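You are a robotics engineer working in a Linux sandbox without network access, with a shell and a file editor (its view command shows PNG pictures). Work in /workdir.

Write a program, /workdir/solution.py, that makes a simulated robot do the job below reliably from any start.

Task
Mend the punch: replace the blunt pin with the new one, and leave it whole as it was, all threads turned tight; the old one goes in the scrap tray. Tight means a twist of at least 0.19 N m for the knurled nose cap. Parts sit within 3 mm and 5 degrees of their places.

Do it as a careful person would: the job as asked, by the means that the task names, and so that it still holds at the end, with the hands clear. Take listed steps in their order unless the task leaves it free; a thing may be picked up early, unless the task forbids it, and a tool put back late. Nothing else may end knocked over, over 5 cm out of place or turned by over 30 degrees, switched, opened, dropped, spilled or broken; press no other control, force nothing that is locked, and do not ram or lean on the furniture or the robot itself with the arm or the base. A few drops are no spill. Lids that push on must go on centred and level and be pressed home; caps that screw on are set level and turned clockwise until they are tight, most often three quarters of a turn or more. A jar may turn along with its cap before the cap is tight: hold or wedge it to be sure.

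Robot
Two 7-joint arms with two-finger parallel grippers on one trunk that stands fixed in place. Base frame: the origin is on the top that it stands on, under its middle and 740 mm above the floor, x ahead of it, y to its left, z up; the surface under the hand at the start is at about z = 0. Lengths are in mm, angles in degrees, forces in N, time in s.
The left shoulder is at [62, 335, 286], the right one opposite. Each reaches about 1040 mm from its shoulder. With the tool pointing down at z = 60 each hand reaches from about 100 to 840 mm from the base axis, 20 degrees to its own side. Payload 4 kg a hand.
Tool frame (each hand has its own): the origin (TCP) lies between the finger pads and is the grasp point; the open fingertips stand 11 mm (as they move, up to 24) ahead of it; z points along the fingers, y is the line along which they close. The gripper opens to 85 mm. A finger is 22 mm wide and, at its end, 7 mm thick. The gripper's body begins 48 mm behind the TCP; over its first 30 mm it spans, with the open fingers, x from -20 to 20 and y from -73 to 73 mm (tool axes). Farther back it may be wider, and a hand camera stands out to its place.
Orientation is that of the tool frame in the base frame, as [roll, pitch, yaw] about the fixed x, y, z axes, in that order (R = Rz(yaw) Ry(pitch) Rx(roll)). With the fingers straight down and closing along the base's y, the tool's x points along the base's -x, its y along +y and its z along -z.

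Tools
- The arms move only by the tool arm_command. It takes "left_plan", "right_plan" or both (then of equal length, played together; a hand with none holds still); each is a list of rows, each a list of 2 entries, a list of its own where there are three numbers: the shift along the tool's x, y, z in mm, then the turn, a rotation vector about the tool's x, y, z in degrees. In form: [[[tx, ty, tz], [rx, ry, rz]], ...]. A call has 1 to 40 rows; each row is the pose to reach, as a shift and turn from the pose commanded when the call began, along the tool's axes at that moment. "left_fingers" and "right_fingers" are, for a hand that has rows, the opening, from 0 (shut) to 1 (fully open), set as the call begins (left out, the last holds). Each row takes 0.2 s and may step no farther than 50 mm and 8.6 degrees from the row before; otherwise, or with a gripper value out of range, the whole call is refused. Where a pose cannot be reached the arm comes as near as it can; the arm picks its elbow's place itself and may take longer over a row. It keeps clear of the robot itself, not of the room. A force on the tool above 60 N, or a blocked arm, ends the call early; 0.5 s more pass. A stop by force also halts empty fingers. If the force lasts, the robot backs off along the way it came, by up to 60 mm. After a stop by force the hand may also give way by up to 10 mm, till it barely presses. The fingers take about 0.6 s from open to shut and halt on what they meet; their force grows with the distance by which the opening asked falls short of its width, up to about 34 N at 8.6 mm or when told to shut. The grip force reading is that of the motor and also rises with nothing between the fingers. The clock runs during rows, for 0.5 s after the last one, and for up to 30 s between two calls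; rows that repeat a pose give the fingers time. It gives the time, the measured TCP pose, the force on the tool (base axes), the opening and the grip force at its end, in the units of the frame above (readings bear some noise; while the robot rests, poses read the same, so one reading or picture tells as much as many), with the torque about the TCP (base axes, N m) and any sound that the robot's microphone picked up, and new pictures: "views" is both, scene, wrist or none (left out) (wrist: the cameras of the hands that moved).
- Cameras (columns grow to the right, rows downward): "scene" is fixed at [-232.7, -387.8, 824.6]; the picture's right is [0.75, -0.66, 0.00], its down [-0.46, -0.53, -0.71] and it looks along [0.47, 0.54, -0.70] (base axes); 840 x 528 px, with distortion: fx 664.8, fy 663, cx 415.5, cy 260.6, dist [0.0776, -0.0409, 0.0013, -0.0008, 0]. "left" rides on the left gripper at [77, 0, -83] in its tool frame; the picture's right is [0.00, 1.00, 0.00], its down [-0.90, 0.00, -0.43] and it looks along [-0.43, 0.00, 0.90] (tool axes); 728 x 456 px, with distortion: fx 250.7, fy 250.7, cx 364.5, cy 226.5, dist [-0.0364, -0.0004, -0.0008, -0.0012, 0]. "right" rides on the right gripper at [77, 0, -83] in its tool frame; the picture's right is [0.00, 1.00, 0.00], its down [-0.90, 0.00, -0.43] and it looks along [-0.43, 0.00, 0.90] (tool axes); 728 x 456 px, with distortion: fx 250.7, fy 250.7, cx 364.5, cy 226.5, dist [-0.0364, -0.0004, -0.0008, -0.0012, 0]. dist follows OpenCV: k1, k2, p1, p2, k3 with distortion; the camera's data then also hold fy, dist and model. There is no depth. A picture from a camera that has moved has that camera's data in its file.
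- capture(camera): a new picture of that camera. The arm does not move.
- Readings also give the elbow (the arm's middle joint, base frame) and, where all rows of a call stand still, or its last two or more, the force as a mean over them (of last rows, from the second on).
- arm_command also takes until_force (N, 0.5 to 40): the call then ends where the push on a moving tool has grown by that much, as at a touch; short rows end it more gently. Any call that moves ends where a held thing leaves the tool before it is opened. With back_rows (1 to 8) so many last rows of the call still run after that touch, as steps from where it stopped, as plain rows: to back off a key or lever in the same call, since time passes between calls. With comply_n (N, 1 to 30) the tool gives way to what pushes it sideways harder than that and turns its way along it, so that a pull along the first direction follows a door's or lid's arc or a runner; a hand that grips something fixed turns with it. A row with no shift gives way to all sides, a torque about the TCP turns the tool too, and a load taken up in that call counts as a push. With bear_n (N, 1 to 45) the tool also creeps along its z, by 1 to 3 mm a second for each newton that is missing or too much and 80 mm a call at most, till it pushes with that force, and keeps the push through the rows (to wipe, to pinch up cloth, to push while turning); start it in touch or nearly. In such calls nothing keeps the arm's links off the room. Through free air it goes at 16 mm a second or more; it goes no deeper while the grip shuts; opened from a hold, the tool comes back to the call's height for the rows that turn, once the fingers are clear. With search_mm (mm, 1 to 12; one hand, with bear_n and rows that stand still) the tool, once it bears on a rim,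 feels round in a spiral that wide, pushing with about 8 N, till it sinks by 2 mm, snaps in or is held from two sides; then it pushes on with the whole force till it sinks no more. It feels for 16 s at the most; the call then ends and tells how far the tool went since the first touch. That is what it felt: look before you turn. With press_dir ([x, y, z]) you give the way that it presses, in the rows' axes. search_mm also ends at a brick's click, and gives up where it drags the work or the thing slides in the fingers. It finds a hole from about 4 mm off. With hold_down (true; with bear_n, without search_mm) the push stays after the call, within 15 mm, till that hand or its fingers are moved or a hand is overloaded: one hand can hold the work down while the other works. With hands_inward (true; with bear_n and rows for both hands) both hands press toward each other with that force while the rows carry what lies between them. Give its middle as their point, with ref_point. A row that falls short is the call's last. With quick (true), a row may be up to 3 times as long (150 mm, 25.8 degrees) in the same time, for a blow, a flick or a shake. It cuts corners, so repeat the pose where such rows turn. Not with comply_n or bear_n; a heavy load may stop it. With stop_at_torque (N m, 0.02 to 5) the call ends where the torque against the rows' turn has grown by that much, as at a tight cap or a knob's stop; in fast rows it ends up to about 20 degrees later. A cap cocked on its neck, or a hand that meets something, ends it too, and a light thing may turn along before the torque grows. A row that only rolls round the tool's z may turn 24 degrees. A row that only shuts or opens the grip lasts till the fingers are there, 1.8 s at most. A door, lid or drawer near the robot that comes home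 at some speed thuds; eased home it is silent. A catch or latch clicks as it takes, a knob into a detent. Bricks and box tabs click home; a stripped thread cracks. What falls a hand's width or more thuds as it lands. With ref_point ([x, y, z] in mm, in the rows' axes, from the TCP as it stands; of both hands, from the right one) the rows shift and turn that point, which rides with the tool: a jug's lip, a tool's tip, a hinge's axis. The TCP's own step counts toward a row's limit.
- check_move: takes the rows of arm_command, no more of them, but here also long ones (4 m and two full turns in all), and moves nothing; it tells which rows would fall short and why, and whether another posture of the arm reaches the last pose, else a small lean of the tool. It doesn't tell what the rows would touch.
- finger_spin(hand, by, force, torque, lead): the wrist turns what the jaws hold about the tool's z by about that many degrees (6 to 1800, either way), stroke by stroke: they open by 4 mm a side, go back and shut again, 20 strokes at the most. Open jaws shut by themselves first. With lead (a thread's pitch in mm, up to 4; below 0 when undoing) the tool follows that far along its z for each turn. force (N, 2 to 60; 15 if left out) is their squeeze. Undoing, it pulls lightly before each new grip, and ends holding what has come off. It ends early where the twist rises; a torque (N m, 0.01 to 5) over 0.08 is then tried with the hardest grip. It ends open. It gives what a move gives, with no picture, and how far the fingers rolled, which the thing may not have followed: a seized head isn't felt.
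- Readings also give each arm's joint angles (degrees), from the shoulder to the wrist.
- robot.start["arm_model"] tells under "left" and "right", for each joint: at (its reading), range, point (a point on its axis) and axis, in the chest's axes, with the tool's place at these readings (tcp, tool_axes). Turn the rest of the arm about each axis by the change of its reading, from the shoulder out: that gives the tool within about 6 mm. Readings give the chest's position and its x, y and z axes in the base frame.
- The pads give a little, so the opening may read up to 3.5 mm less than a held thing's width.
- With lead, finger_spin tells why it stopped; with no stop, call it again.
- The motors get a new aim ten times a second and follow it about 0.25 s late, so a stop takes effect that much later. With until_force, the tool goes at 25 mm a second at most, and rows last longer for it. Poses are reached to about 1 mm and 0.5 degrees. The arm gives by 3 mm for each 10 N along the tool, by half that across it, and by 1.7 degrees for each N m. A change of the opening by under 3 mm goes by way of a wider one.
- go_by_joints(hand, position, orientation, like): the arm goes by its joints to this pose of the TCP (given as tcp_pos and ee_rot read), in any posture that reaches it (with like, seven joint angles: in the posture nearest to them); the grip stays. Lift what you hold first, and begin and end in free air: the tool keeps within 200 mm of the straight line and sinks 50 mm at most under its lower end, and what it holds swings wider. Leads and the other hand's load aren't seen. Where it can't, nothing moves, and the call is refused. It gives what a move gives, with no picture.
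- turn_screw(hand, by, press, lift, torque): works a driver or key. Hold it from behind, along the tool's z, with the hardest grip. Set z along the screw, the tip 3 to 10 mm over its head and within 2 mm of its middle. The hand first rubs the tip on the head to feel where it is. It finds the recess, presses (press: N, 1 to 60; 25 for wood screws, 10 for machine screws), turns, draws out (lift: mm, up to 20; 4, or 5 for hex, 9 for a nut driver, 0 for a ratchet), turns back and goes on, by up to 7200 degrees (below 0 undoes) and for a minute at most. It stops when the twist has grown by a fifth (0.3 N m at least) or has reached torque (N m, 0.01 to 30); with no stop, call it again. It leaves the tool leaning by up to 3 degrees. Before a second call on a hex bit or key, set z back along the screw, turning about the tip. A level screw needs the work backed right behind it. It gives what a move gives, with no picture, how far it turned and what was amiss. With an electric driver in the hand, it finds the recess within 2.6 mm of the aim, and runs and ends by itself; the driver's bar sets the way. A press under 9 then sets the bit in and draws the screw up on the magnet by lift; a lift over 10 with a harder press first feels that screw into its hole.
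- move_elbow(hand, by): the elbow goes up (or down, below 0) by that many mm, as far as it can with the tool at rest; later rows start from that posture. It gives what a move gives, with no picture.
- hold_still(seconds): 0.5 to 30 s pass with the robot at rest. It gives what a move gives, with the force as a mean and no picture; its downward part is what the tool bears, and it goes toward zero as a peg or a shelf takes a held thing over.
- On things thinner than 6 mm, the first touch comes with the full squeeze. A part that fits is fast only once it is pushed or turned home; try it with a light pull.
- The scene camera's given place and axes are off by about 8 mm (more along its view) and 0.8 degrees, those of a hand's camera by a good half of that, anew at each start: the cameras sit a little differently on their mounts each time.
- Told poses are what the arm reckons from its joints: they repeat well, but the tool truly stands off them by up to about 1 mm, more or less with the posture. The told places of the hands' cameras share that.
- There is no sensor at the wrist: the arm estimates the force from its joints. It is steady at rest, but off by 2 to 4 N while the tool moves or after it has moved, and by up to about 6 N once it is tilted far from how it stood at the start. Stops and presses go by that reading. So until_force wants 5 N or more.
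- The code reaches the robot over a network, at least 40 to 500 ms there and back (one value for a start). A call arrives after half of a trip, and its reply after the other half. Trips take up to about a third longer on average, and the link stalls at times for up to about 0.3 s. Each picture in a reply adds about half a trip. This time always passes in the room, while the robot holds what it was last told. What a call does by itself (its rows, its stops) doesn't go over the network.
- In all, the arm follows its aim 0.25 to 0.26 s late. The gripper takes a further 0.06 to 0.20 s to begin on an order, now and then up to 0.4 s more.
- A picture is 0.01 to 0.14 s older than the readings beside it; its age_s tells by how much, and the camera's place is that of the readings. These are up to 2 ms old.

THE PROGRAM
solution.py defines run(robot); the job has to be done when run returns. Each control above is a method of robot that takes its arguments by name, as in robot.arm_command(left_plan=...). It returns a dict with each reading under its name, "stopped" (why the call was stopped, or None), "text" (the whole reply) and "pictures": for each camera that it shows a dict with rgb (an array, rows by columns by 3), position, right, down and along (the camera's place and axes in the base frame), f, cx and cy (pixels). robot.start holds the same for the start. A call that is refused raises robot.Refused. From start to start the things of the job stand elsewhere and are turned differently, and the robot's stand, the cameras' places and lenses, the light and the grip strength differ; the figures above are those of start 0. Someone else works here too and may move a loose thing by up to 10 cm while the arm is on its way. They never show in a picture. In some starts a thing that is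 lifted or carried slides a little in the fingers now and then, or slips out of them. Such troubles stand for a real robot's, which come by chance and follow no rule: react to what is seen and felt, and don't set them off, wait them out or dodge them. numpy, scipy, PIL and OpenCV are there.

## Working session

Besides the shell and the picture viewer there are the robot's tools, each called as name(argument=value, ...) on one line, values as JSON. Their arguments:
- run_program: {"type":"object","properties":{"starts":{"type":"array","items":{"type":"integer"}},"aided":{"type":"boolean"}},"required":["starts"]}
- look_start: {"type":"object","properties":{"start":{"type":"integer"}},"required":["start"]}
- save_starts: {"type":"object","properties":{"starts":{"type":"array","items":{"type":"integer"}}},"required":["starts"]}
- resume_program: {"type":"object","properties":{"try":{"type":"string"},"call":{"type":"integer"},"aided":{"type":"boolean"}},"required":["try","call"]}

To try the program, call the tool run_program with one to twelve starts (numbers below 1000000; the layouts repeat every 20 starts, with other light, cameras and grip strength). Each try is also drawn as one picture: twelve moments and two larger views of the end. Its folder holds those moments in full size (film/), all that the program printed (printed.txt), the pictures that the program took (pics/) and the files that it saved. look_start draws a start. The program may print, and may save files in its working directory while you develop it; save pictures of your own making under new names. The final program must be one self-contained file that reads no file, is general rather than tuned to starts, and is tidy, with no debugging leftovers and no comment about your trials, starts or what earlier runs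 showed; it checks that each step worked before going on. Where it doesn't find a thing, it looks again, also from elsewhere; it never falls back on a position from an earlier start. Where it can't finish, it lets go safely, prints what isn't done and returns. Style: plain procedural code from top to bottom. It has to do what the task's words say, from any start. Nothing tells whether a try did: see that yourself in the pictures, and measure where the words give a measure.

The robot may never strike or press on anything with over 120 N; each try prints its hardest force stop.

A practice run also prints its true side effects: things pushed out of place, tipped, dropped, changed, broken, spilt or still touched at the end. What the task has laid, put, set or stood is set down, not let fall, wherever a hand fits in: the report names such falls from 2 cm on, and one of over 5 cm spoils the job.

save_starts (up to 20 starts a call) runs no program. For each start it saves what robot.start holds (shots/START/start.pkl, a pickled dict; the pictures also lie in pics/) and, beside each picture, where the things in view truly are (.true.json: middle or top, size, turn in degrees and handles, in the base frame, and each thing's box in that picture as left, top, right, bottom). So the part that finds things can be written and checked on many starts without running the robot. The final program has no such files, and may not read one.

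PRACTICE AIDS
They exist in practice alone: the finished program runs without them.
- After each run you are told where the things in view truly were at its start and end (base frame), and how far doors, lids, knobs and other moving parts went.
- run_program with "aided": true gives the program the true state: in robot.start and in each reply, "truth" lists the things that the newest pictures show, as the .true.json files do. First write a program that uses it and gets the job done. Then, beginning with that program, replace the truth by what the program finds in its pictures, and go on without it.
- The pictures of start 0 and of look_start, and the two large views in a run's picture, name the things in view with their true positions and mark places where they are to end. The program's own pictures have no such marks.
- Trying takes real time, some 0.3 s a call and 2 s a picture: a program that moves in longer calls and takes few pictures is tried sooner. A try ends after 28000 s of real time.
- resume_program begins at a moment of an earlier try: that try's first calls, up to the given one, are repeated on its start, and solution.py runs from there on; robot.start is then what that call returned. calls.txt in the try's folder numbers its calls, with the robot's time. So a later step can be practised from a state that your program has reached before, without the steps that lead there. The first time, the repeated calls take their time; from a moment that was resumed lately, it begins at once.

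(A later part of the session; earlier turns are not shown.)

```bash
cd /workdir && cat tmp/dev.json && wc -l src/*.py solution.py && ls runs | tail -20
```

```text
{"perch": 0.8, "skip tighten": true, "go on": true}
   118 src/00_head.py
   223 src/10_see.py
   139 src/20_parts.py
   140 src/30_room.py
   195 src/40_move.py
   200 src/50_look.py
   487 src/60_job.py
   102 src/dev.py
  1604 solution.py
  3208 total
025_start70
025_start71
025_start72
025_start73
025_start79
026_start74
026_start75
026_start76
026_start77
026_start78
026_start80
026_start81
026_start82
027_start74
028_start83
028_start84
028_start85
028_start86
028_start87
028_start88
```

```bash
cd /workdir && cat src/00_head.py src/10_see.py src/20_parts.py
```

```text
"""Mend the marking punch: strip it, scrap the blunt pin, and build it up again round the new pin.

Lengths are in mm and angles in degrees, in the base frame unless said otherwise. A hand's
orientation is a yaw (the side that its camera is on) and a lean (the fingers tip toward that side).
"""
import functools
import itertools
import math

import cv2
import numpy as np
from scipy import ndimage, optimize
from scipy.spatial.transform import Rotation

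HANDS = ("left", "right")
SIDE = {"left": 1.0, "right": -1.0}
SHOULDER = {"left": np.array([62.0, 335.0, 286.0]), "right": np.array([62.0, -335.0, 286.0])}
UP = np.array([0.0, 0.0, 1.0])
CAMERA = np.array([77.0, 0.0, -83.0])
UPPER_ARM, FOREARM, WRIST_LENGTH = 421.0, 314.0, 310.0

MAP_CENTRE, MAP_HALF, MAP_PITCH = (440.0, 0.0), 560.0, 4.0
MAP_LEVELS = (0, 15, 30, 45, 65, 85, 110, 140, 170, 200, 235, 270, 300)

THREAD_PITCH, THREAD_LENGTH, STROKE = 1.5, 6.0, 160.0
TIGHT_TWIST = 0.3
SAFE_HEIGHT = 92.0
YAWS = np.arange(-180.0, 180.0, 15.0)
LEANS = (0.0, -15.0, 15.0, -25.0, 25.0, -35.0, 35.0, 45.0, 55.0)

# Each part is a solid of revolution. Its pose is its middle and the axis from its foot to its top.
#   profile, rims: (distance from the foot, radius) of its outline and of its visible circles
#   lying, droop: the height of its middle and its slope when it lies
#   grips, bite: how far from its middle it may be gripped, the best first, and how far the fingertips pass that place
#   width, opening: the finger gap on it and round it
#   seat: the height of its middle when it is set on the punch
PIN = dict(rims=[(19, 10.5), (23, 10.5)], radius=10.5, lying=8.7, droop=5.5, bite=16.0, width=12.0, opening=28.0, seat=97.0)
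PIN_TAIL = [(0, 6), (19, 6), (19.01, 10.5), (23, 10.5), (23.01, 6)]
PARTS = {
    "old pin": dict(PIN, profile=PIN_TAIL + [(74, 6), (79, 3.5)], length=79.0, grips=(22.0, 6.0, -3.0, -33.0), colour="dark"),
    "new pin": dict(PIN, profile=PIN_TAIL + [(68, 6), (80, 0.8)], length=80.0, grips=(8.0, -3.0, 18.0), colour="steel"),
    "spring": dict(profile=[(0, 9.8), (22, 9.8)], rims=[(0, 6.5), (0, 9.5), (7.3, 9.5), (14.7, 9.5), (22, 9.5), (22, 6.5)], length=22.0, radius=10.5,
                   lying=10.5, droop=0.0, grips=(0.0,), bite=7.0, width=21.0, opening=37.0, seat=91.0, colour="green"),
    "bush": dict(profile=[(0, 11), (16, 11)], rims=[(0, 7), (0, 11), (16, 11), (16, 7)], length=16.0, radius=11.0,
                 lying=11.0, droop=0.0, grips=(0.0,), bite=5.5, width=22.0, opening=38.0, seat=110.0, colour="bronze"),
    "cap": dict(profile=[(0, 18), (55, 18), (58, 16)], rims=[(0, 15), (0, 18), (58, 16), (58, 6.7)], length=58.0, radius=18.0,
                lying=18.5, droop=0.0, grips=(6.0, -7.0, 16.0), bite=15.0, width=36.0, opening=52.0, seat=100.0, colour="black"),
}

state = {}


class Stuck(Exception):
    """A step can't be done."""


class Blocked(Stuck):
    """There is no room for the hand round a part."""


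class Dropped(Exception):
    """The held part has left the fingers."""


# ---------------------------------------------------------------- geometry

def heading(angle):
    return np.array([math.cos(math.radians(angle)), math.sin(math.radians(angle)), 0.0])


def bearing(vector):
    return math.degrees(math.atan2(vector[1], vector[0]))


def wrap(angle):
    return (angle + 180.0) % 360.0 - 180.0


def unit(vectors):
    return vectors / np.maximum(np.linalg.norm(vectors, axis=-1, keepdims=True), 1e-9)


def at(point, height):
    return np.array([point[0], point[1], height], float)


def apart(first, second):
    """The level distance between two points."""
    return math.hypot(first[0] - second[0], first[1] - second[1])


def grid(centre, half, pitch, height):
    """A level square of points round a centre, indexed by x, then y."""
    steps = np.arange(-half, half + pitch / 2, pitch)
    x, y = np.meshgrid(centre[0] + steps, centre[1] + steps, indexing="ij")
    return np.dstack([x, y, np.full(x.shape, float(height))])


def along_part(name, middle, axis, count=2):
    """Evenly spaced points on a part's axis, from its foot to its top."""
    return middle + np.linspace(-0.5, 0.5, count)[:, None] * PARTS[name]["length"] * axis


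def tool_axes(yaw, lean):
    sin, cos = math.sin(math.radians(lean)), math.cos(math.radians(lean))
    return np.column_stack([cos * heading(yaw) + sin * UP, heading(yaw - 90.0), sin * heading(yaw) - cos * UP])


def yaw_and_lean(axes):
    yaw = wrap(bearing(axes[:, 1]) + 90.0)
    return yaw, math.degrees(math.atan2(axes[:, 2] @ heading(yaw), -axes[2, 2]))


def fingertip(gap):
    """How far the fingertips stand ahead of the TCP at a finger gap."""
    return 24.0 - 13.0 * (gap / 85.0) ** 3


# ---------------------------------------------------------------- pictures

def project(view, points):
    """Pixels of base-frame points; those behind or far beside the camera land outside the picture."""
    local = (points - view["position"].astype(points.dtype)) @ view["axes"].astype(points.dtype)
    depth = np.maximum(local[..., 2], 1e-3)
    x, y = local[..., 0] / depth, local[..., 1] / depth
    k1, k2, p1, p2 = map(float, view["dist"][:4])
    square = np.minimum(x * x + y * y, 4.5)
    radial = 1.0 + square * (k1 + k2 * square)
    x, y = np.clip(x, -3.0, 3.0), np.clip(y, -3.0, 3.0)
    column = x * radial + 2 * p1 * x * y + p2 * (square + 2 * x * x)
    row = y * radial + 2 * p2 * x * y + p1 * (square + 2 * y * y)
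    pixels = np.stack([view["f"] * column + view["cx"], view["fy"] * row + view["cy"]], -1)
    return np.where(local[..., 2:] > 5.0, pixels, -1000.0)


def sample(image, pixels):
    """Values of an image at an array of pixels, zero outside it; a mask of bytes gives 0 to 1."""
    flat = pixels.reshape(-1, 2).astype(np.float32)
    padded = np.zeros((-(-len(flat) // 1024) * 1024, 2), np.float32)
    padded[:len(flat)] = flat
    values = cv2.remap(image, padded.reshape(-1, 1024, 2), None, cv2.INTER_LINEAR)
    values = values.reshape((-1,) + image.shape[2:])[:len(flat)].reshape(pixels.shape[:-1] + image.shape[2:])
    return values / np.float32(255.0) if image.dtype == np.uint8 else values


def new_view(hand, picture, gap):
    """A hand camera's picture with its told pose and the tool's pose, opening and load at that moment."""
    view = {key: picture[key] for key in ("rgb", "f", "fy", "cx", "cy", "dist")}
    told = np.column_stack([picture["right"], picture["down"], picture["along"]])
    view.update(hand=hand, told=(np.array(picture["position"], float), told), tool=measured(hand), gap=gap, load=[held_points()] if state["held"] else [])
    return view


def mounted(view, error):
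    """The view with its camera shifted and turned on its mount by six values."""
    position, axes = view["told"]
    return dict(view, position=position + axes @ error[:3], axes=axes @ Rotation.from_rotvec(error[3:6], degrees=True).as_matrix())


def tones(rgb, blur):
    """Red against green, green against blue, and brightness, all as logarithms."""
    logs = np.log(cv2.GaussianBlur(rgb.astype(np.float32), (0, 0), blur) + 12.0)
    return np.dstack([logs[..., 0] - logs[..., 1], logs[..., 1] - logs[..., 2], logs.mean(2)])


def table_hue(views):
    """The commonest bright hue in front of the robot, as one camera sees it."""
    values = np.concatenate([sample(tones(view["rgb"], 1.5), project(mounted(view, np.zeros(6)), grid((330, 0), 250, 8, 0))).reshape(-1, 3) for view in views])
    hues = values[values[:, 2] > np.percentile(values[:, 2], 90) - 0.6, :2]
    hue = np.median(hues, 0)
    for _ in range(4):
        hue = hues[np.linalg.norm(hues - hue, axis=1) < 0.05].mean(0)
    return hue


def gripper_mask(view):
    """The pixels that the hand's own gripper and what it holds leave free."""
    half = view["gap"] / 2.0
    tip = fingertip(view["gap"])
    pad = [(x, y, z) for x in (-12.0, 12.0) for y, z in ((half - 0.5, tip + 1.5), (half + 9.0, tip + 1.5), (half - 0.5, tip - 40.0), (half + 17.0, tip - 30.0))]
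    links = [(x, y, z) for x in (-20.0, 20.0) for y, z in ((half + 2.0, tip - 38.0), (half + 30.0, tip - 34.0), (8.0, -70.0), (75.0, -70.0))]
    body = [(x, y, -48.0) for x in (-40.0, 30.0) for y in (-38.0, 38.0)]
    free = np.full(view["rgb"].shape[:2], 255, np.uint8)
    origin, axes = view["tool"]
    for points in [pad, links, body] + view["load"]:
        for side in (-1.0, 1.0):
            pixels = project(view, origin + (np.array(points) * [1.0, side, 1.0]) @ axes.T)
            cv2.fillConvexPoly(free, cv2.convexHull(np.round(pixels).astype(np.int32)), 0)
    return free


def oddness(tone):
    """How much each pixel differs from the ground around it, from 0 to 255."""
    scale = np.float32([150.0, 150.0, 50.0])
    ground = (cv2.medianBlur(np.clip(128.0 + tone * scale, 0, 255).astype(np.uint8), 51) - np.float32(128.0)) / scale
    return np.minimum(255.0 * np.linalg.norm((tone - ground) / np.float32([0.15, 0.15, 0.5]), axis=2), 255.0).astype(np.uint8)


def edge_field(tone):
    """Each pixel's edge direction as a doubled angle, scaled against the contrast around it."""
    weighted = tone * np.float32([2.0, 2.0, 1.0])
    across, along = (cv2.Sobel(weighted, cv2.CV_32F, *order, scale=0.125) for order in ((1, 0), (0, 1)))
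    energy = (across ** 2 + along ** 2).sum(2)
    floor = 4.0 * np.percentile(energy, 25) + 0.012 ** 2
    scale = np.sqrt((energy + floor) * (cv2.GaussianBlur(energy, (0, 0), 2.5) + floor))
    return np.dstack([(across ** 2 - along ** 2).sum(2), 2.0 * (across * along).sum(2)]) / scale[..., None]


def read_view(view):
    """The view with its corrected pose, colour masks and edges."""
    view = mounted(view, state["mount"].get(view["hand"], np.zeros(6)))
    free = gripper_mask(view)
    tone = tones(view["rgb"], 1.2)
    tone[..., :2] -= state["hue"][view["hand"]]
    like_table = (np.abs(tone[..., 0]) < 0.07) & (tone[..., 1] > -0.08) & (tone[..., 1] < 0.14) & (free > 0)
    tone[..., 2] -= np.percentile(tone[like_table, 2], 60) if like_table.any() else 5.0
    red, yellow, light = cv2.split(tone)
    masks = {"table": like_table & (light > -0.8),
             "blue": yellow < -0.4,
             "red": (red > 0.4) & (yellow < 0.25) & (light > -1.7),
             "black": (light < -1.05) & (yellow < 0.3),
             "yellow": (yellow > 0.25) & (red > -0.1) & (light > -1.7),
             "green": (red < -0.3) & (yellow > -0.15),
             "bronze": (yellow > 0.17) & (red > 0.0) & (light > -1.3)}
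    masks["ground"], odd = masks["table"] | masks["yellow"], oddness(tone) & free
    view.update({name: mask * free for name, mask in masks.items()})
    view.update(steel=odd * ((yellow < 0.2) & (yellow > -0.5) & (np.abs(red) < 0.25) & (light > -1.2)), dark=odd * (masks["red"] | (light < -0.5) & (yellow < 0.3)))
    view.update(free=free, edges=edge_field(tones(view["rgb"], 0.8)) * (free > 0)[..., None])
    return view


def share(views, name, points, spread=0):
    """For each point, the share of the views that see it in which it falls on a mask."""
    hits, seen = 0.0, 0.0
    for view in views:
        pixels = project(view, points)
        mask = cv2.dilate(view[name], np.ones((spread, spread))) if spread else view[name]
        hits, seen = hits + sample(mask & view["free"], pixels), seen + sample(view["free"], pixels)
    return hits / np.maximum(seen, min(2.0, len(views)))


# ---------------------------------------------------------------- the punch and the cameras' mounts

def find_punch(views):
    """Where a red tip stands over a black cap over a blue block, or None."""
    def layer(name, height, spread=0):
        return share(views, name, grid(MAP_CENTRE, MAP_HALF, MAP_PITCH, height), spread)
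    blue = ndimage.uniform_filter(layer("blue", 30.0), 15)
    score = ndimage.gaussian_filter(blue * layer("black", 100.0) * layer("red", 129.0, 7), 1.0)
    best = np.unravel_index(score.argmax(), score.shape)
    return grid(MAP_CENTRE, MAP_HALF, MAP_PITCH, 0.0)[best] if score[best] > 0.15 else None


def screw_places(centre, turn):
    return np.array([at(centre, 12.7) + i * 51.0 * heading(turn) + j * 36.0 * heading(turn + 90.0) for i in (-1, 1) for j in (-1, 1)])


def find_screws(views, centre, slack):
    """The plate's turn, and (view number, screw number, pixel) for each of its screws that shows."""
    plane = grid(centre, 95.0, 0.5, 12.7)
    ring = np.exp(-((np.hypot(*np.mgrid[-13:14, -13:14]) * 0.5 - 3.3) / 1.5) ** 2).astype(np.float32)
    matches = []
    for view in views:
        level = sample(cv2.cvtColor(view["rgb"], cv2.COLOR_RGB2GRAY).astype(np.float32), project(view, plane))
        matches.append(cv2.matchTemplate(np.pad(level, 13, mode="edge"), ring, cv2.TM_CCOEFF_NORMED))
    wide = [cv2.GaussianBlur(cv2.dilate(np.maximum(match, 0.0) ** 3, np.ones((slack, slack))), (0, 0), 2.0) for match in matches]

    def cells(turn):
        return np.round((screw_places(centre, turn) - plane[0, 0])[:, :2] / 0.5).astype(int)

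    def votes(image, turn):
        return sum(image[i - 44:i + 45, j - 44:j + 45] for i, j in cells(turn))

    turn = max(np.arange(0.0, 180.0, 1.5), key=lambda angle: sum(votes(image, angle).max() for image in wide))
    sightings = []
    for number, (view, match, image) in enumerate(zip(views, matches, wide)):
        shift = np.array(ndimage.maximum_position(votes(image, turn))) - 44
        for screw, corner in enumerate(cells(turn) + shift - slack):
            i, j = corner + ndimage.maximum_position(match[corner[0]:corner[0] + 2 * slack + 1, corner[1]:corner[1] + 2 * slack + 1])
            if match[i, j] > 0.62:
                middle = np.array(ndimage.center_of_mass(np.maximum(match[i - 3:i + 4, j - 3:j + 4] - match[i, j] + 0.2, 0.0))) - 3.0
                sightings.append((number, screw, project(view, plane[i, j] + 0.5 * at(middle, 0.0))))
    return turn, sightings


def fit_mount(views, centre):
    """The camera's error on its mount and the punch's axis and turn, from the plate's screws, or None."""
    error = np.zeros(6)
    for slack in (13, 7):
        turn, sightings = find_screws([mounted(view, error) for view in views], centre, slack)
        if len(sightings) < 12:
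            return None

        def misfit(values):
            moved, places = [mounted(view, values) for view in views], screw_places(values[6:8], values[8])
            misses = [project(moved[number], places[screw]) - pixel for number, screw, pixel in sightings]
            return np.concatenate(misses + [values[:3] * 0.02, values[3:6] * 0.2])

        fit = optimize.least_squares(misfit, np.r_[error, centre[:2], turn], loss="cauchy", f_scale=0.6, x_scale="jac")
        error, centre, turn = fit.x[:6], at(fit.x[6:8], 0.0), fit.x[8]
    return (error, centre, turn) if np.percentile(np.abs(fit.fun), 80) < 0.8 else None


# ---------------------------------------------------------------- the tray and the room

def find_tray(views, near, half):
    """The middle of the yellow tray and the direction of its long side, or None."""
    plane = grid(near, half + 102.0, 3.0, 0.0)
    yellow, other = 0.0, 0.0
    for view in views:
        foot, rim = project(view, plane), project(view, plane + 27.0 * UP)
        rest = view["free"] & ~view["black"] & ~view["yellow"]
        yellow += np.minimum(sample(view["yellow"], foot), sample(view["yellow"], rim))
        other += np.maximum(sample(rest, foot), sample(rest, rim))
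    evidence, known = (yellow - other) / np.maximum(yellow + other, 1.0), np.minimum(yellow + other, 1.0)
    offsets = grid((0.0, 0.0), 102.0, 3.0, 0.0)
    best = (0.0, None, None)
    for turn in np.arange(0.0, 180.0, 3.0):
        outside = np.maximum(np.abs(offsets @ heading(turn)) - 65.0, np.abs(offsets @ heading(turn + 90.0)) - 50.0)
        template = np.where(outside < 14.0, np.clip(-outside / 2.0, -1.0, 1.0), 0.0).astype(np.float32)
        weight = np.maximum(cv2.matchTemplate(known, np.abs(template), cv2.TM_CCORR), 0.3 * np.abs(template).sum())
        score = cv2.matchTemplate(evidence, template, cv2.TM_CCORR) / weight
        best = max(best, (score.max(), at(plane[34:, 34:][ndimage.maximum_position(score)], 0.0), turn), key=lambda entry: entry[0])
    note('tray', best)  # dev
    return best[1:] if best[0] > 0.5 else None


def height_map(views):
    """For each cell of the table, the lowest height at which some view looks through to bare table."""
    masks = [cv2.erode(cv2.morphologyEx(view["table"], cv2.MORPH_CLOSE, np.ones((3, 3))), np.ones((3, 3))) for view in views]
    heights = np.full(grid(MAP_CENTRE, MAP_HALF, MAP_PITCH, 0.0).shape[:2], 300.0)
    for height in MAP_LEVELS[:-1]:
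        closed = heights == 300.0
        points = grid(MAP_CENTRE, MAP_HALF, MAP_PITCH, height)[closed]
        pixels = [project(view, points) for view in views]
        through = sum(sample(mask, place) for mask, place in zip(masks, pixels))
        seen = sum(sample(view["free"], place) for view, place in zip(views, pixels))
        heights[closed] = np.where(through > np.clip(0.4 * seen, 0.9, 2.5), height, 300.0)
    return ndimage.grey_closing(heights, 5)


# ---------------------------------------------------------------- loose parts, as solids of revolution

@functools.lru_cache
def template(name):
    """A part's edges from its middle along its axis, to the side and toward the eye: points, directions, and weights by the eye's angle.

    A pin's sides count against it where they run on past its ends, as those of a rim or a board do.
    """
    part = PARTS[name]
    stations, radii = np.array(part["profile"], float).T
    rows = []
    for station, sign in itertools.product(np.arange(2.0, stations[-1] - 1.0, 4.0), (-1.0, 1.0)):
        radius = np.interp(station, stations, radii)
        rows.append((station, sign * radius, 0.0, 0.2, sign * (np.interp(station + 0.2, stations, radii) - radius), 0.0, 1.0))
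    for (station, radius), angle in itertools.product(part["rims"], np.arange(16) * math.pi / 8):
        rows.append((station, radius * math.cos(angle), radius * math.sin(angle), 0.0, -math.sin(angle), math.cos(angle), 1.0))
    if "pin" in name:
        rows += [(station, side, 0.0, 1.0, 0.0, 0.0, -1.0) for station in (-14.0, -10.0, -6.0, 86.0, 90.0, 94.0) for side in (-6.0, 6.0)]
    points, tangents, weights = np.split(np.array(rows), [3, 6], axis=1)
    angles = np.radians(np.arange(0.0, 181.0, 5.0))[:, None, None]
    probes = points[:, None] + np.array([1.5, 3.0, 6.0, 10.0, 15.0, 22.0, 32.0, 45.0])[:, None] * np.stack([np.cos(angles), 0.0 * angles, np.sin(angles)], -1)
    inside = np.hypot(probes[..., 1], probes[..., 2]) < np.interp(probes[..., 0], stations, radii, 0.0, 0.0) - 0.5
    return np.float32(points - [stations[-1] / 2.0, 0.0, 0.0]), np.float32(unit(tangents)), np.float32(weights[:, 0] * ~inside.any(2))


def outline(name, view, middles, axes):
    """For each of some poses of a part, the pixels of its edges, their directions there and their weights."""
    points, tangents, weights = template(name)
    toward = unit(view["position"] - middles)
    side = unit(np.cross(toward + 1e-4, axes))
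    frames = np.float32(np.stack([axes, side, np.cross(axes, side)], 1))
    places = np.float32(middles)[:, None] + points @ frames
    pixels = project(view, places)
    angles = np.degrees(np.arccos(np.clip((toward * axes).sum(1), -1.0, 1.0)))
    return pixels, project(view, places + tangents @ frames) - pixels, weights[np.round(angles / 5.0).astype(int)]


def match(name, views, middles, axes):
    """How well a part's edges, its colour and the ground round it agree with the views, for each of some poses."""
    middles, axes = np.broadcast_arrays(np.atleast_2d(middles), np.atleast_2d(axes))
    total, seen = 0.0, 0.0
    for view in views:
        pixels, runs, weights = outline(name, view, middles, axes)
        weights = weights / np.maximum(weights, 0.0).sum(1, keepdims=True)
        edges, free, (x, y) = sample(view["edges"], pixels), sample(view["free"], pixels), np.moveaxis(runs, -1, 0)
        agreement = (edges[..., 0] * (y * y - x * x) - edges[..., 1] * 2.0 * x * y) / (x * x + y * y + 1e-6)
        colour, outward = view[PARTS[name]["colour"]], pixels - project(view, middles)[:, None]
        if "pin" in name:
            outward = np.stack([y, -x], -1) * np.sign(outward[..., :1] * y[..., None] - outward[..., 1:] * x[..., None])
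            contrast = sample(colour, pixels - 4.0 * outward) + sample(view["ground"], pixels + 7.0 * outward) - free
        else:
            contrast = sample(colour, pixels - 0.15 * outward) - sample(colour, pixels + 0.6 * outward) - 0.4 * free
        total += (weights * np.where(weights < 0.0, np.maximum(agreement, 0.0), agreement + 0.5 * contrast)).sum(1)
        seen += (np.maximum(weights, 0.0) * free).sum(1)
    return total / np.maximum(seen, 0.6 * len(views))


def settled(name, middles, axes):
    """The nearest poses in which a part stands or lies on the ground."""
    part = PARTS[name]
    standing, droop = np.abs(axes[..., 2:]) > 0.7, math.radians(part["droop"])
    axes = np.where(standing, np.sign(axes[..., 2:]) * UP, unit(axes * [1.0, 1.0, 0.0]) * math.cos(droop) - UP * math.sin(droop))
    heights = floor_height(middles)[..., None] + np.where(standing, part["length"] / 2.0, part["lying"])
    return np.concatenate([middles[..., :2], heights], -1), axes


def evolve(name, views, middles, axes, spreads):
    """The best score and pose that are bred from some poses by smaller and smaller chance changes; a pose at rest and the right way up is preferred."""
    length, chance = PARTS[name]["length"], np.random.default_rng(0)
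    for spread in spreads:
        afloat = middles[:, 2] - settled(name, middles, axes)[0][:, 2]
        scores = match(name, views, middles, axes) - 0.05 * (afloat != 0.0) + 0.1 * np.minimum(afloat, 0.0) - 0.1 * (axes[:, 2] < -0.7)
        parents = np.resize(np.argsort(-scores)[:12], 241)
        noise = chance.normal(0.0, spread, (7, 241, 1)) * (np.arange(241) > 0)[:, None]
        middles = middles[parents] + np.hstack(noise[:3]) + noise[3] * axes[parents] * length / 25.0
        axes = unit(axes[parents] + np.hstack(noise[4:]) * 2.0 / length)
        axes[1::7] *= -1.0
        middles[1::2], axes[1::2] = settled(name, middles[1::2], axes[1::2])
    return scores.max(), middles[0], axes[0]


def best_near(name, views, point):
    """A rough fit round a point: the best standing poses and the best lying ones, as two starts for a closer search."""
    length, chance = PARTS[name]["length"], np.random.default_rng(0)
    standing = grid(point, 10.0, 1.25, 0.0).reshape(-1, 3)
    angles, along, across = chance.uniform([0.0, -length / 2.5, -7.0], [2.0 * math.pi, length / 2.5, 7.0], (int(25 * length), 3)).T
    level = np.column_stack([np.cos(angles), np.sin(angles), 0.0 * angles])
    lying = point + along[:, None] * level + across[:, None] * np.cross(level, UP)
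    return [evolve(name, views, *settled(name, middles, axes), (2.0, 1.0, 0.0)) for middles, axes in ((standing, UP + 0.0 * standing), (lying, level))]


def likely_points(name, views, near, half):
    """Free places where a patch of a part's colour shows."""
    plane = grid(near, half, 3.0, 0.0)
    evidence = np.maximum(*[share(views, PARTS[name]["colour"], plane + UP * height) for height in (10.0, 25.0)])
    evidence = ndimage.gaussian_filter(evidence, 2.0) - 0.8 * ndimage.gaussian_filter(evidence, 12.0)
    cells = np.argwhere((evidence == ndimage.maximum_filter(evidence, 9)) & (evidence > 0.1))
    points = plane[tuple(cells.T)][np.argsort(-evidence[tuple(cells.T)])]
    free = (room_clearance(points + 90.0 * UP) > 4.0) & (solid_clearance(points + 50.0 * UP, name) > 0.0) & (points[:, 0] > -50.0)
    return points[free][:50]


def has_room(name, middle, axis):
    """Whether a pose keeps a part out of all other things."""
    points = along_part(name, middle, axis, 7)[1:-1]
    return min(solid_clearance(points, name).min(), room_clearance(points).min()) > 2.0


def sightings(name, views, near, half):
    """The poses within a square in which a part may show, as (score, middle, axis) and the best first."""
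    rough = []
    for point in likely_points(name, views, near, half):
        facing = facing_views(views, at(point, floor_height(point) + 15.0))
        rough += [(fit, facing) for fit in best_near(name, facing, point) if has_room(name, *fit[1:])] if len(facing) > 1 else []
    rough.sort(key=lambda entry: -entry[0][0])
    fits = [evolve(name, facing, fit[1][None], fit[2][None], (4.0, 3.0, 2.0, 2.0, 1.0, 1.0, 0.5, 0.5, 0.25, 0.0)) for fit, facing in rough[:6]]
    return sorted((fit for fit in fits if has_room(name, *fit[1:])), key=lambda fit: -fit[0])


def facing_views(views, point):
    """The three nearest views that have a point in their picture with nothing known before it."""
    views = [view for view in views if sample(view["free"], project(view, point)) > 0.5 and in_sight(point, view["position"])]
    return sorted(views, key=lambda view: apart(view["position"], point))[:3]


def confirm_part(name, view, half):
    """Make a loose part's pose exact from a close view; False if it isn't about where it was."""
    middle, axis = state["poses"][name]
    for reach, pitch, swing in ((half, half / 8.0, 4.0), (1.5, 0.3, 1.0)):
        spins = Rotation.from_euler("z", swing * np.arange(-3, 4)[:, None] * (abs(axis[2]) < 0.9), degrees=True)
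        middles = grid(middle, reach, pitch, middle[2]).reshape(-1, 3)
        score, middle, axis = max(((scores.max(), middles[scores.argmax()], turned) for turned in np.unique(spins.apply(axis), axis=0)
                                   for scores in [match(name, [view], middles, turned)]), key=lambda fit: fit[0])
    note('confirm', name, score, middle, axis, 'shift', middle - state["poses"][name][0], truth_of(name))  # dev
    if score > 0.45:
        state["poses"][name] = middle, axis
    return score > 0.45
```

```bash
cd /workdir && cat src/30_room.py src/40_move.py
```

```text
# ---------------------------------------------------------------- clearance

def within(points, place, half_length, half_width):
    """Whether points lie over a rectangle that is given by its middle and turn."""
    offsets = points - place[0]
    return (np.abs(offsets @ heading(place[1])) < half_length) & (np.abs(offsets @ heading(place[1] + 90.0)) < half_width)


def floor_height(points):
    """The height of the punch's block or plate, the tray's floor or the table under points."""
    return 24.0 * within(points, state["punch"], 32.0, 28.0) + 12.0 * within(points, state["punch"], 60.0, 45.0) + 4.0 * within(points, state["tray"], 63.0, 48.0)


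def map_room(views, least):
    """Keep a field of distances to all that stands about, has no model of its own and is of some least height."""
    heights, cells = height_map(views), grid(MAP_CENTRE, MAP_HALF, MAP_PITCH, 0.0)
    modelled = (cells[..., 0] < 125.0) | within(cells, state["punch"], 95.0, 80.0) | within(cells, state["tray"], 115.0, 85.0)
    for name, pose in state["poses"].items():
        for point in along_part(name, *pose, 9):
            modelled |= np.linalg.norm((cells - point)[..., :2], axis=2) < 16.0
    heights[modelled] = 0.0
    blobs, count = ndimage.label(heights > 0)
    slight = (np.bincount(blobs.ravel()) * MAP_PITCH ** 2 < 400.0) | (ndimage.maximum(heights, blobs, np.arange(count + 1)) < least)
    heights[slight[blobs]] = 0.0
    beside = {level: cv2.distanceTransform((heights < level).astype(np.uint8), cv2.DIST_L2, 5) * MAP_PITCH for level in MAP_LEVELS[1:]}
    state["room"] = np.dstack([np.min([np.maximum(distance, height - level) for level, distance in beside.items()], 0)
                               for height in np.arange(0.0, 440.0, MAP_PITCH).tolist()]).astype(np.float16)
    state["bare"] = share(views, "table", cells)


def map_cells(points):
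    """The map's indices for an array of points."""
    corner = at(MAP_CENTRE, MAP_HALF) - MAP_HALF
    return tuple(np.clip(np.round((points - corner) / MAP_PITCH).astype(int), 0, np.array(state["room"].shape) - 1).T)


def room_clearance(points):
    return state["room"][map_cells(points)].astype(float)


def solid_clearance(points, skip=None):
    """For each point, about how far it is from the robot's stand, the punch, the tray and the parts."""
    punch, (tray, turn) = state["punch"], state["tray"]
    boxes = [(*punch, 60.0, 45.0, 0.0, 12.0), (*punch, 34.0, 30.0, 0.0, 36.0), (np.array([-20.0, 0.0, 0.0]), 0.0, 90.0, 27.0, 83.0, 108.0)]
    for sign in (-1.0, 1.0):
        boxes.append((tray + sign * 63.0 * heading(turn), turn, 2.5, 50.0, 0.0, 28.0))
        boxes.append((tray + sign * 48.0 * heading(turn + 90.0), turn, 65.0, 2.5, 0.0, 28.0))
    rods = [(punch[0], UP, 15.0, 76.0), (np.zeros(3), UP, 49.0, 83.0), (105.0 * UP, np.array([-0.26, 0.0, 0.966]), 25.0, 700.0)]
    rods += [(at(SHOULDER[hand], 0.0), UP, 58.0, 340.0) for hand in HANDS]
    rods += [(along_part(name, *pose)[0], pose[1], PARTS[name]["radius"], PARTS[name]["length"]) for name, pose in state["poses"].items() if name != skip]
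    distances = []
    for middle, angle, length, width, low, high in boxes:
        offset = points - middle
        distances.append(np.max([np.abs(offset @ heading(angle)) - length, np.abs(offset @ heading(angle + 90.0)) - width, low - offset[:, 2], offset[:, 2] - high], 0))
    for foot, axis, radius, length in rods:
        along = (points - foot) @ axis
        distances.append(np.max([np.linalg.norm(points - foot - along[:, None] * axis, axis=1) - radius, -along, along - length], 0))
    return np.min(distances, 0)


@functools.lru_cache
def hand_points(gap):
    """Points all over the fingers, palm, camera and wrist, in the tool frame."""
    half, tip = gap / 2.0, fingertip(gap)
    blocks = [((-11, 11), (half, half + 8), (tip - 10, tip), 8), ((-11, 11), (half, half + 14), (tip - 42, tip - 10), 11),
              ((-19, 19), (half, half + 33), (-48, tip - 42), 13), ((-20, 20), (0, 60 + 0.36 * half), (-98, -48), 14),
              ((-56, -30), (0, 18), (-125, -80), 18), ((38, 102), (0, 15), (-126, -80), 16), ((38, 84), (0, 47), (-175, -136), 16),
              ((-38, 38), (0, 38), (-240, -98), 20), ((-50, 50), (0, 50), (-360, -240), 26)]
    points = []
    for *spans, pitch in blocks:
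        block = np.stack(np.meshgrid(*[np.linspace(low, high, math.ceil((high - low) / pitch) + 1) for low, high in spans]), -1)
        block[1:-1, 1:-1, 1:-1] = np.nan
        points.append(block[~np.isnan(block[..., 0])])
    points = np.concatenate(points)
    return np.concatenate([points, points * [1.0, -1.0, 1.0]])


def held_points():
    """Points all over the held part, in the tool frame."""
    name, middle, axis = state["held"]
    across = np.array([0.0, 1.0, 0.0]), np.cross(axis, [0.0, 1.0, 0.0])
    profile = np.array(PARTS[name]["profile"], float).T
    stations = np.r_[profile[0], np.linspace(0.0, profile[0, -1], 6)]
    return np.array([middle + (station - profile[0, -1] / 2.0) * axis + np.interp(station, *profile) * (math.cos(angle) * across[0] + math.sin(angle) * across[1])
                     for station in stations for angle in np.arange(8) * math.pi / 4])


def slack():
    """How much lower than it was gripped the held part may hang after sliding in the fingers."""
    return 0.3 * PARTS[state["held"][0]]["length"]


def hang(axes, gap):
    """The height of the lowest point of the hand and what it holds, over the TCP."""
    local = np.concatenate([hand_points(round(gap)), held_points()]) if state["held"] else hand_points(round(gap))
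    return (local @ axes[2]).min()


def in_sight(point, eye, skip=None):
    """Whether nothing known stands between a place and a point."""
    line = np.linspace(point, eye, 30)[2:]
    return solid_clearance(line, skip).min() > 0.0 and room_clearance(line[line[:, 2] > 60.0]).min(initial=1.0) > 0.0


def clearance(hand, poses, gap, skip=None, load=False):
    """The least room round a hand and its forearm, and with load round what it holds, over some poses of the tool."""
    local = hand_points(round(gap))
    points = np.concatenate([position + local @ axes.T for position, axes in poses])
    lowest = points[np.tile(local[:, 2] < -30.0, len(poses)), 2].min()
    if load and state["held"]:
        carried = np.concatenate([position + held_points() @ axes.T for position, axes in poses])
        points = np.concatenate([points, carried, carried - slack() * UP])
    wrists = [position - WRIST_LENGTH * axes[:, 2] for position, axes in poses]
    forearm = np.concatenate([np.linspace(wrist, top_elbow(hand, wrist), 6) for wrist in wrists])
    return min(room_clearance(points).min(), solid_clearance(points, skip).min(), lowest, room_clearance(forearm).min() - 60.0)


def top_elbow(hand, wrist):
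    """Where the elbow is when it stands as high as it can for a place of the wrist."""
    reach = np.linalg.norm(wrist - SHOULDER[hand])
    line = (wrist - SHOULDER[hand]) / reach
    along = min(UPPER_ARM, (UPPER_ARM ** 2 - FOREARM ** 2 + reach ** 2) / (2.0 * reach))
    upward = UP - line[2] * line
    return SHOULDER[hand] + along * line + math.sqrt(UPPER_ARM ** 2 - along ** 2) * upward / max(np.linalg.norm(upward), 1e-6)


def strain(hand, position, axes):
    """How near a pose is to the ends of the arm's reach and of its wrist's bend and roll; infinite beyond them."""
    wrist = position - WRIST_LENGTH * axes[:, 2]
    reach, outward = np.linalg.norm(wrist - SHOULDER[hand]), bearing(wrist - SHOULDER[hand])
    if not 250.0 < reach < 715.0:
        return math.inf
    forearm = wrist - top_elbow(hand, wrist)
    bend = math.degrees(math.atan2(forearm @ heading(outward), -forearm[2]) - math.atan2(axes[:, 2] @ heading(outward), -axes[2, 2]))
    if not 4.0 < bend < 118.0:
        return math.inf
    roll = abs(wrap(yaw_and_lean(axes)[0] - bearing(position - SHOULDER[hand])))
    return max(0.0, 285.0 - reach) * 0.6 + max(0.0, reach - 600.0) * 0.3 + max(0.0, 25.0 - bend) + max(0.0, roll - 120.0) * 0.5


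# ---------------------------------------------------------------- moving

def measured(hand):
    reply = state["reply"]
    return np.array(reply[hand + "_tcp_pos"], float), Rotation.from_euler("xyz", reply[hand + "_ee_rot"], degrees=True).as_matrix()


def finger_gap():
    return state["reply"][state["hand"] + "_finger_gap"]


def aim():
    """The position, yaw and lean that the working hand was last sent to."""
    position, axes = state["aim"][state["hand"]]
    return (position, *yaw_and_lean(axes))


def path(begin, end, step, turn):
    """Tool poses in even steps from one position, yaw and lean to another, turning the short way."""
    shift, spin, tip = end[0] - begin[0], wrap(end[1] - begin[1]), end[2] - begin[2]
    count = max(1, math.ceil(max(np.linalg.norm(shift) / step, math.hypot(spin, tip) / turn)))
    return [(begin[0] + part * shift, tool_axes(begin[1] + part * spin, begin[2] + part * tip)) for part in np.arange(1, count + 1) / count]


def as_rows(poses):
    start, axes = state["aim"][state["hand"]]
    return [[(axes.T @ (position - start)).tolist(), Rotation.from_matrix(axes.T @ turned).as_rotvec(degrees=True).tolist()] for position, turned in poses]


def play(poses, **options):
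    """Send the working hand through poses; False if it was stopped or fell short."""
    hand = state["hand"]
    dev_drop(poses, options)  # dev
    state["reply"] = state["robot"].arm_command(**{hand + "_plan": as_rows(poses)}, **options)
    note_move(hand, poses, options)  # dev
    arrived = not state["reply"]["stopped"] and "bear_n" not in options and np.linalg.norm(measured(hand)[0] - poses[-1][0]) < 6.0
    state["aim"][hand] = poses[-1] if arrived else measured(hand)
    if state["held"]:
        if not arrived:
            state["reply"] = state["robot"].hold_still(seconds=0.7)
        if finger_gap() < state["width"] - 6.0:
            raise Dropped()
    return arrived


def move(position=None, yaw=None, lean=None, step=35.0, turn=7.5, **options):
    """Move the working hand in a straight line; what is left out stays as it is."""
    goal = [old if new is None else new for old, new in zip(aim(), (position, yaw, lean))]
    poses = path(aim(), goal, step, turn)
    return all(play(poses[first:first + 40], **options) for first in range(0, len(poses), 40))


def glide(position=None, yaw=None, lean=None):
    """Move through free air, and learn from the reading what the arm's aim really is."""
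    if not move(position, yaw, lean) and not move(position, yaw, lean, until_force=15):
        raise Stuck("the arm didn't get where it was sent")
    position, axes = state["aim"][state["hand"]]
    state["aim"][state["hand"]] = (position + measured(state["hand"])[0]) / 2.0, axes


def feel_to(position, force=7.0):
    """Move slowly to a position; False if the hand touched something on the way."""
    return move(position, step=4.0, until_force=force)


def set_fingers(gap):
    play([state["aim"][state["hand"]]] * 3, **{state["hand"] + "_fingers": gap / 85.0})


def roll(angle, pace=22.0, height=None, gap=None, **options):
    """Set the fingers, then turn the hand about its own axis, anticlockwise seen from above, and end at a height; False if it was stopped."""
    position, axes = state["aim"][state["hand"]]
    count = math.ceil(abs(angle) / pace)
    poses = [(position, axes @ Rotation.from_euler("z", -angle * row / count, degrees=True).as_matrix()) for row in range(1, count + 1)]
    if height is not None:
        poses.append((at(position, height), poses[-1][1]))
    if gap is not None:
        poses, options[state["hand"] + "_fingers"] = [(position, axes)] * 3 + poses, gap / 85.0
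    return play(poses, **options)


def raise_elbow():
    """Bring the elbow back up if the arm has swung it down toward the table."""
    hand = state["hand"]
    position, axes = measured(hand)
    height = state["reply"][hand + "_elbow"][2]
    sag = top_elbow(hand, position - WRIST_LENGTH * axes[:, 2])[2] - height
    if sag > 45.0 and height < 600.0:
        state["reply"] = state["robot"].move_elbow(hand=hand, by=sag - 5.0)
        note('  elbow', sag, state["reply"][hand + "_elbow"], state["reply"][hand + "_joint angles"])  # dev


def in_reach(waypoints):
    """Whether the arm says that it can follow the working hand through some waypoints."""
    poses = [pose for begin, end in zip([aim()] + waypoints, waypoints) for pose in path(begin, end, 90.0, 25.0)]
    verdict = state["robot"].check_move(**{state["hand"] + "_plan": as_rows(poses[:39] + poses[-1:])})["text"]
    note('route', waypoints[-1], verdict[22:110]) if 'short' in verdict else None  # dev
    return "short" not in verdict


def route(position, yaw, lean):
    """Waypoints up, across and down to a pose, at the lowest height that is clear and in reach; or None.

    The hand turns with no more than a slight lean, which keeps the wrist from flipping over.
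    """
    hand, (start, yaw0, lean0) = state["hand"], aim()
    out0, out1 = bearing(start - SHOULDER[hand]), bearing(position - SHOULDER[hand])
    spin = wrap(yaw - out1) - wrap(yaw0 - out0) + wrap(out1 - out0)
    slight0, slight1 = (lean0, lean) if abs(spin) < 20.0 else np.clip([lean0, lean], -25.0, 25.0)
    lowest = min(hang(tool_axes(yaw, each), finger_gap()) for each in (lean0, slight0, slight1, lean))
    for height in SAFE_HEIGHT - lowest + np.array([0.0, 30.0, 60.0, 100.0, 140.0, 190.0, 240.0, 300.0]):
        top, over = at(start, max(height, start[2])), at(position, max(height, position[2]))
        across = [(top + part * (over - top), yaw0 + part * spin, slight0 + part * (slight1 - slight0)) for part in np.linspace(0.0, 1.0, int(abs(spin) // 100.0) + 2)]
        waypoints = [(top, yaw0, lean0)] + across + [(over, yaw, lean)]
        poses = [pose for begin, end in zip(waypoints, waypoints[1:]) for pose in path(begin, end, 20.0, 12.0)]
        if all(strain(hand, *pose) < math.inf for pose in poses) and clearance(hand, poses, finger_gap(), load=True) > 14.0:
            waypoints.append((position, yaw, lean))
            return waypoints if in_reach(waypoints) else None
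    return None


def travel(waypoints):
    for position, yaw, lean in waypoints:
        start, yaw0, lean0 = aim()
        if np.linalg.norm(position - start) > 2.0 or abs(wrap(yaw - yaw0)) + abs(lean - lean0) > 1.0:
            glide(position, yaw, lean)
            raise_elbow()


def ranked(options, gap, skip=None, load=False):
    """The best few of (cost, hand, position, yaw, lean, way in), with strain and lack of room added to the cost."""
    costed = [(cost + strain(hand, position, tool_axes(yaw, lean)), hand, position, yaw, lean, way) for cost, hand, position, yaw, lean, way in options]
    best = []
    for cost, hand, position, yaw, lean, way in sorted(costed, key=lambda option: option[0]):
        if cost == math.inf or len(best) == 10 and cost > best[-1][0]:
            break
        room = clearance(hand, [(position + part * way, tool_axes(yaw, lean)) for part in (0.0, 0.3, 0.6, 1.0)], gap, skip, load)
        if room > 1.5:
            best = sorted(best + [(cost + 120.0 / min(room, 20.0), hand, position, yaw, lean, way)], key=lambda option: option[0])[:10]
    return best


def approach(best):
    """Travel to the way in of the first ranked option that can be reached; its position, yaw and lean, or None."""
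    for hand in dict.fromkeys(option[1] for option in best):
        use_hand(hand)
        for afresh in (False, True):
            if afresh or abs(state["reply"][hand + "_joint angles"][4]) > 110.0:
                go_home()
            for cost, _, position, yaw, lean, way in (option for option in best if option[1] == hand):
                waypoints = route(position + way, yaw, lean)
                if waypoints:
                    note('approach', hand, cost, position, yaw, lean)  # dev
                    travel(waypoints)
                    return position, yaw, lean
    return None


def turning_cost(hand, yaw):
    """The price of changing hands or of turning the working one to a yaw, and of not using the main hand."""
    return (0.03 * abs(wrap(yaw - aim()[1])) if hand == state["hand"] else 25.0) + (0.0 if hand == state["main"] else 35.0)


def go_home():
    """Raise the working hand, at an easy distance from its shoulder, and take it to its own side in the arm's usual posture."""
    hand, (position, yaw, lean) = state["hand"], aim()
    if position[2] < 345.0:
        move(at(position, max(position[2], 220.0)))
        reach = np.clip(apart(position, SHOULDER[hand]), 200.0, 470.0)
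        move(at(SHOULDER[hand], 350.0) + reach * heading(bearing(position - SHOULDER[hand])), yaw, 0.0)
    state["reply"] = state["robot"].go_by_joints(hand=hand, position=[480.0, SIDE[hand] * 260.0, 350.0], orientation=[180.0, 0.0, 0.0],
                                                 like=[10.0, 20.0, 0.0, 85.0, 0.0, 75.0, -10.0])
    state["aim"][hand] = measured(hand)


def stow():
    """Lift the working hand from its home to where it is out of the other arm's way."""
    side = SIDE[state["hand"]]
    glide(np.array([450.0, side * 335.0, 450.0]), 0.0, 0.0)
    glide(np.array([520.0, side * 335.0, 640.0]), 0.0, 60.0)


def use_hand(hand):
    """Make a hand the working one, with the other stowed and its own camera calibrated."""
    if hand != state["hand"]:
        go_home()
        stow()
        state["hand"] = hand
        glide(np.array([450.0, SIDE[hand] * 335.0, 450.0]), 0.0, 0.0)
        go_home()
    if hand not in state["mount"]:
        calibrate()
    state["punch"] = state["punch by"].get(hand, state["punch"])
```

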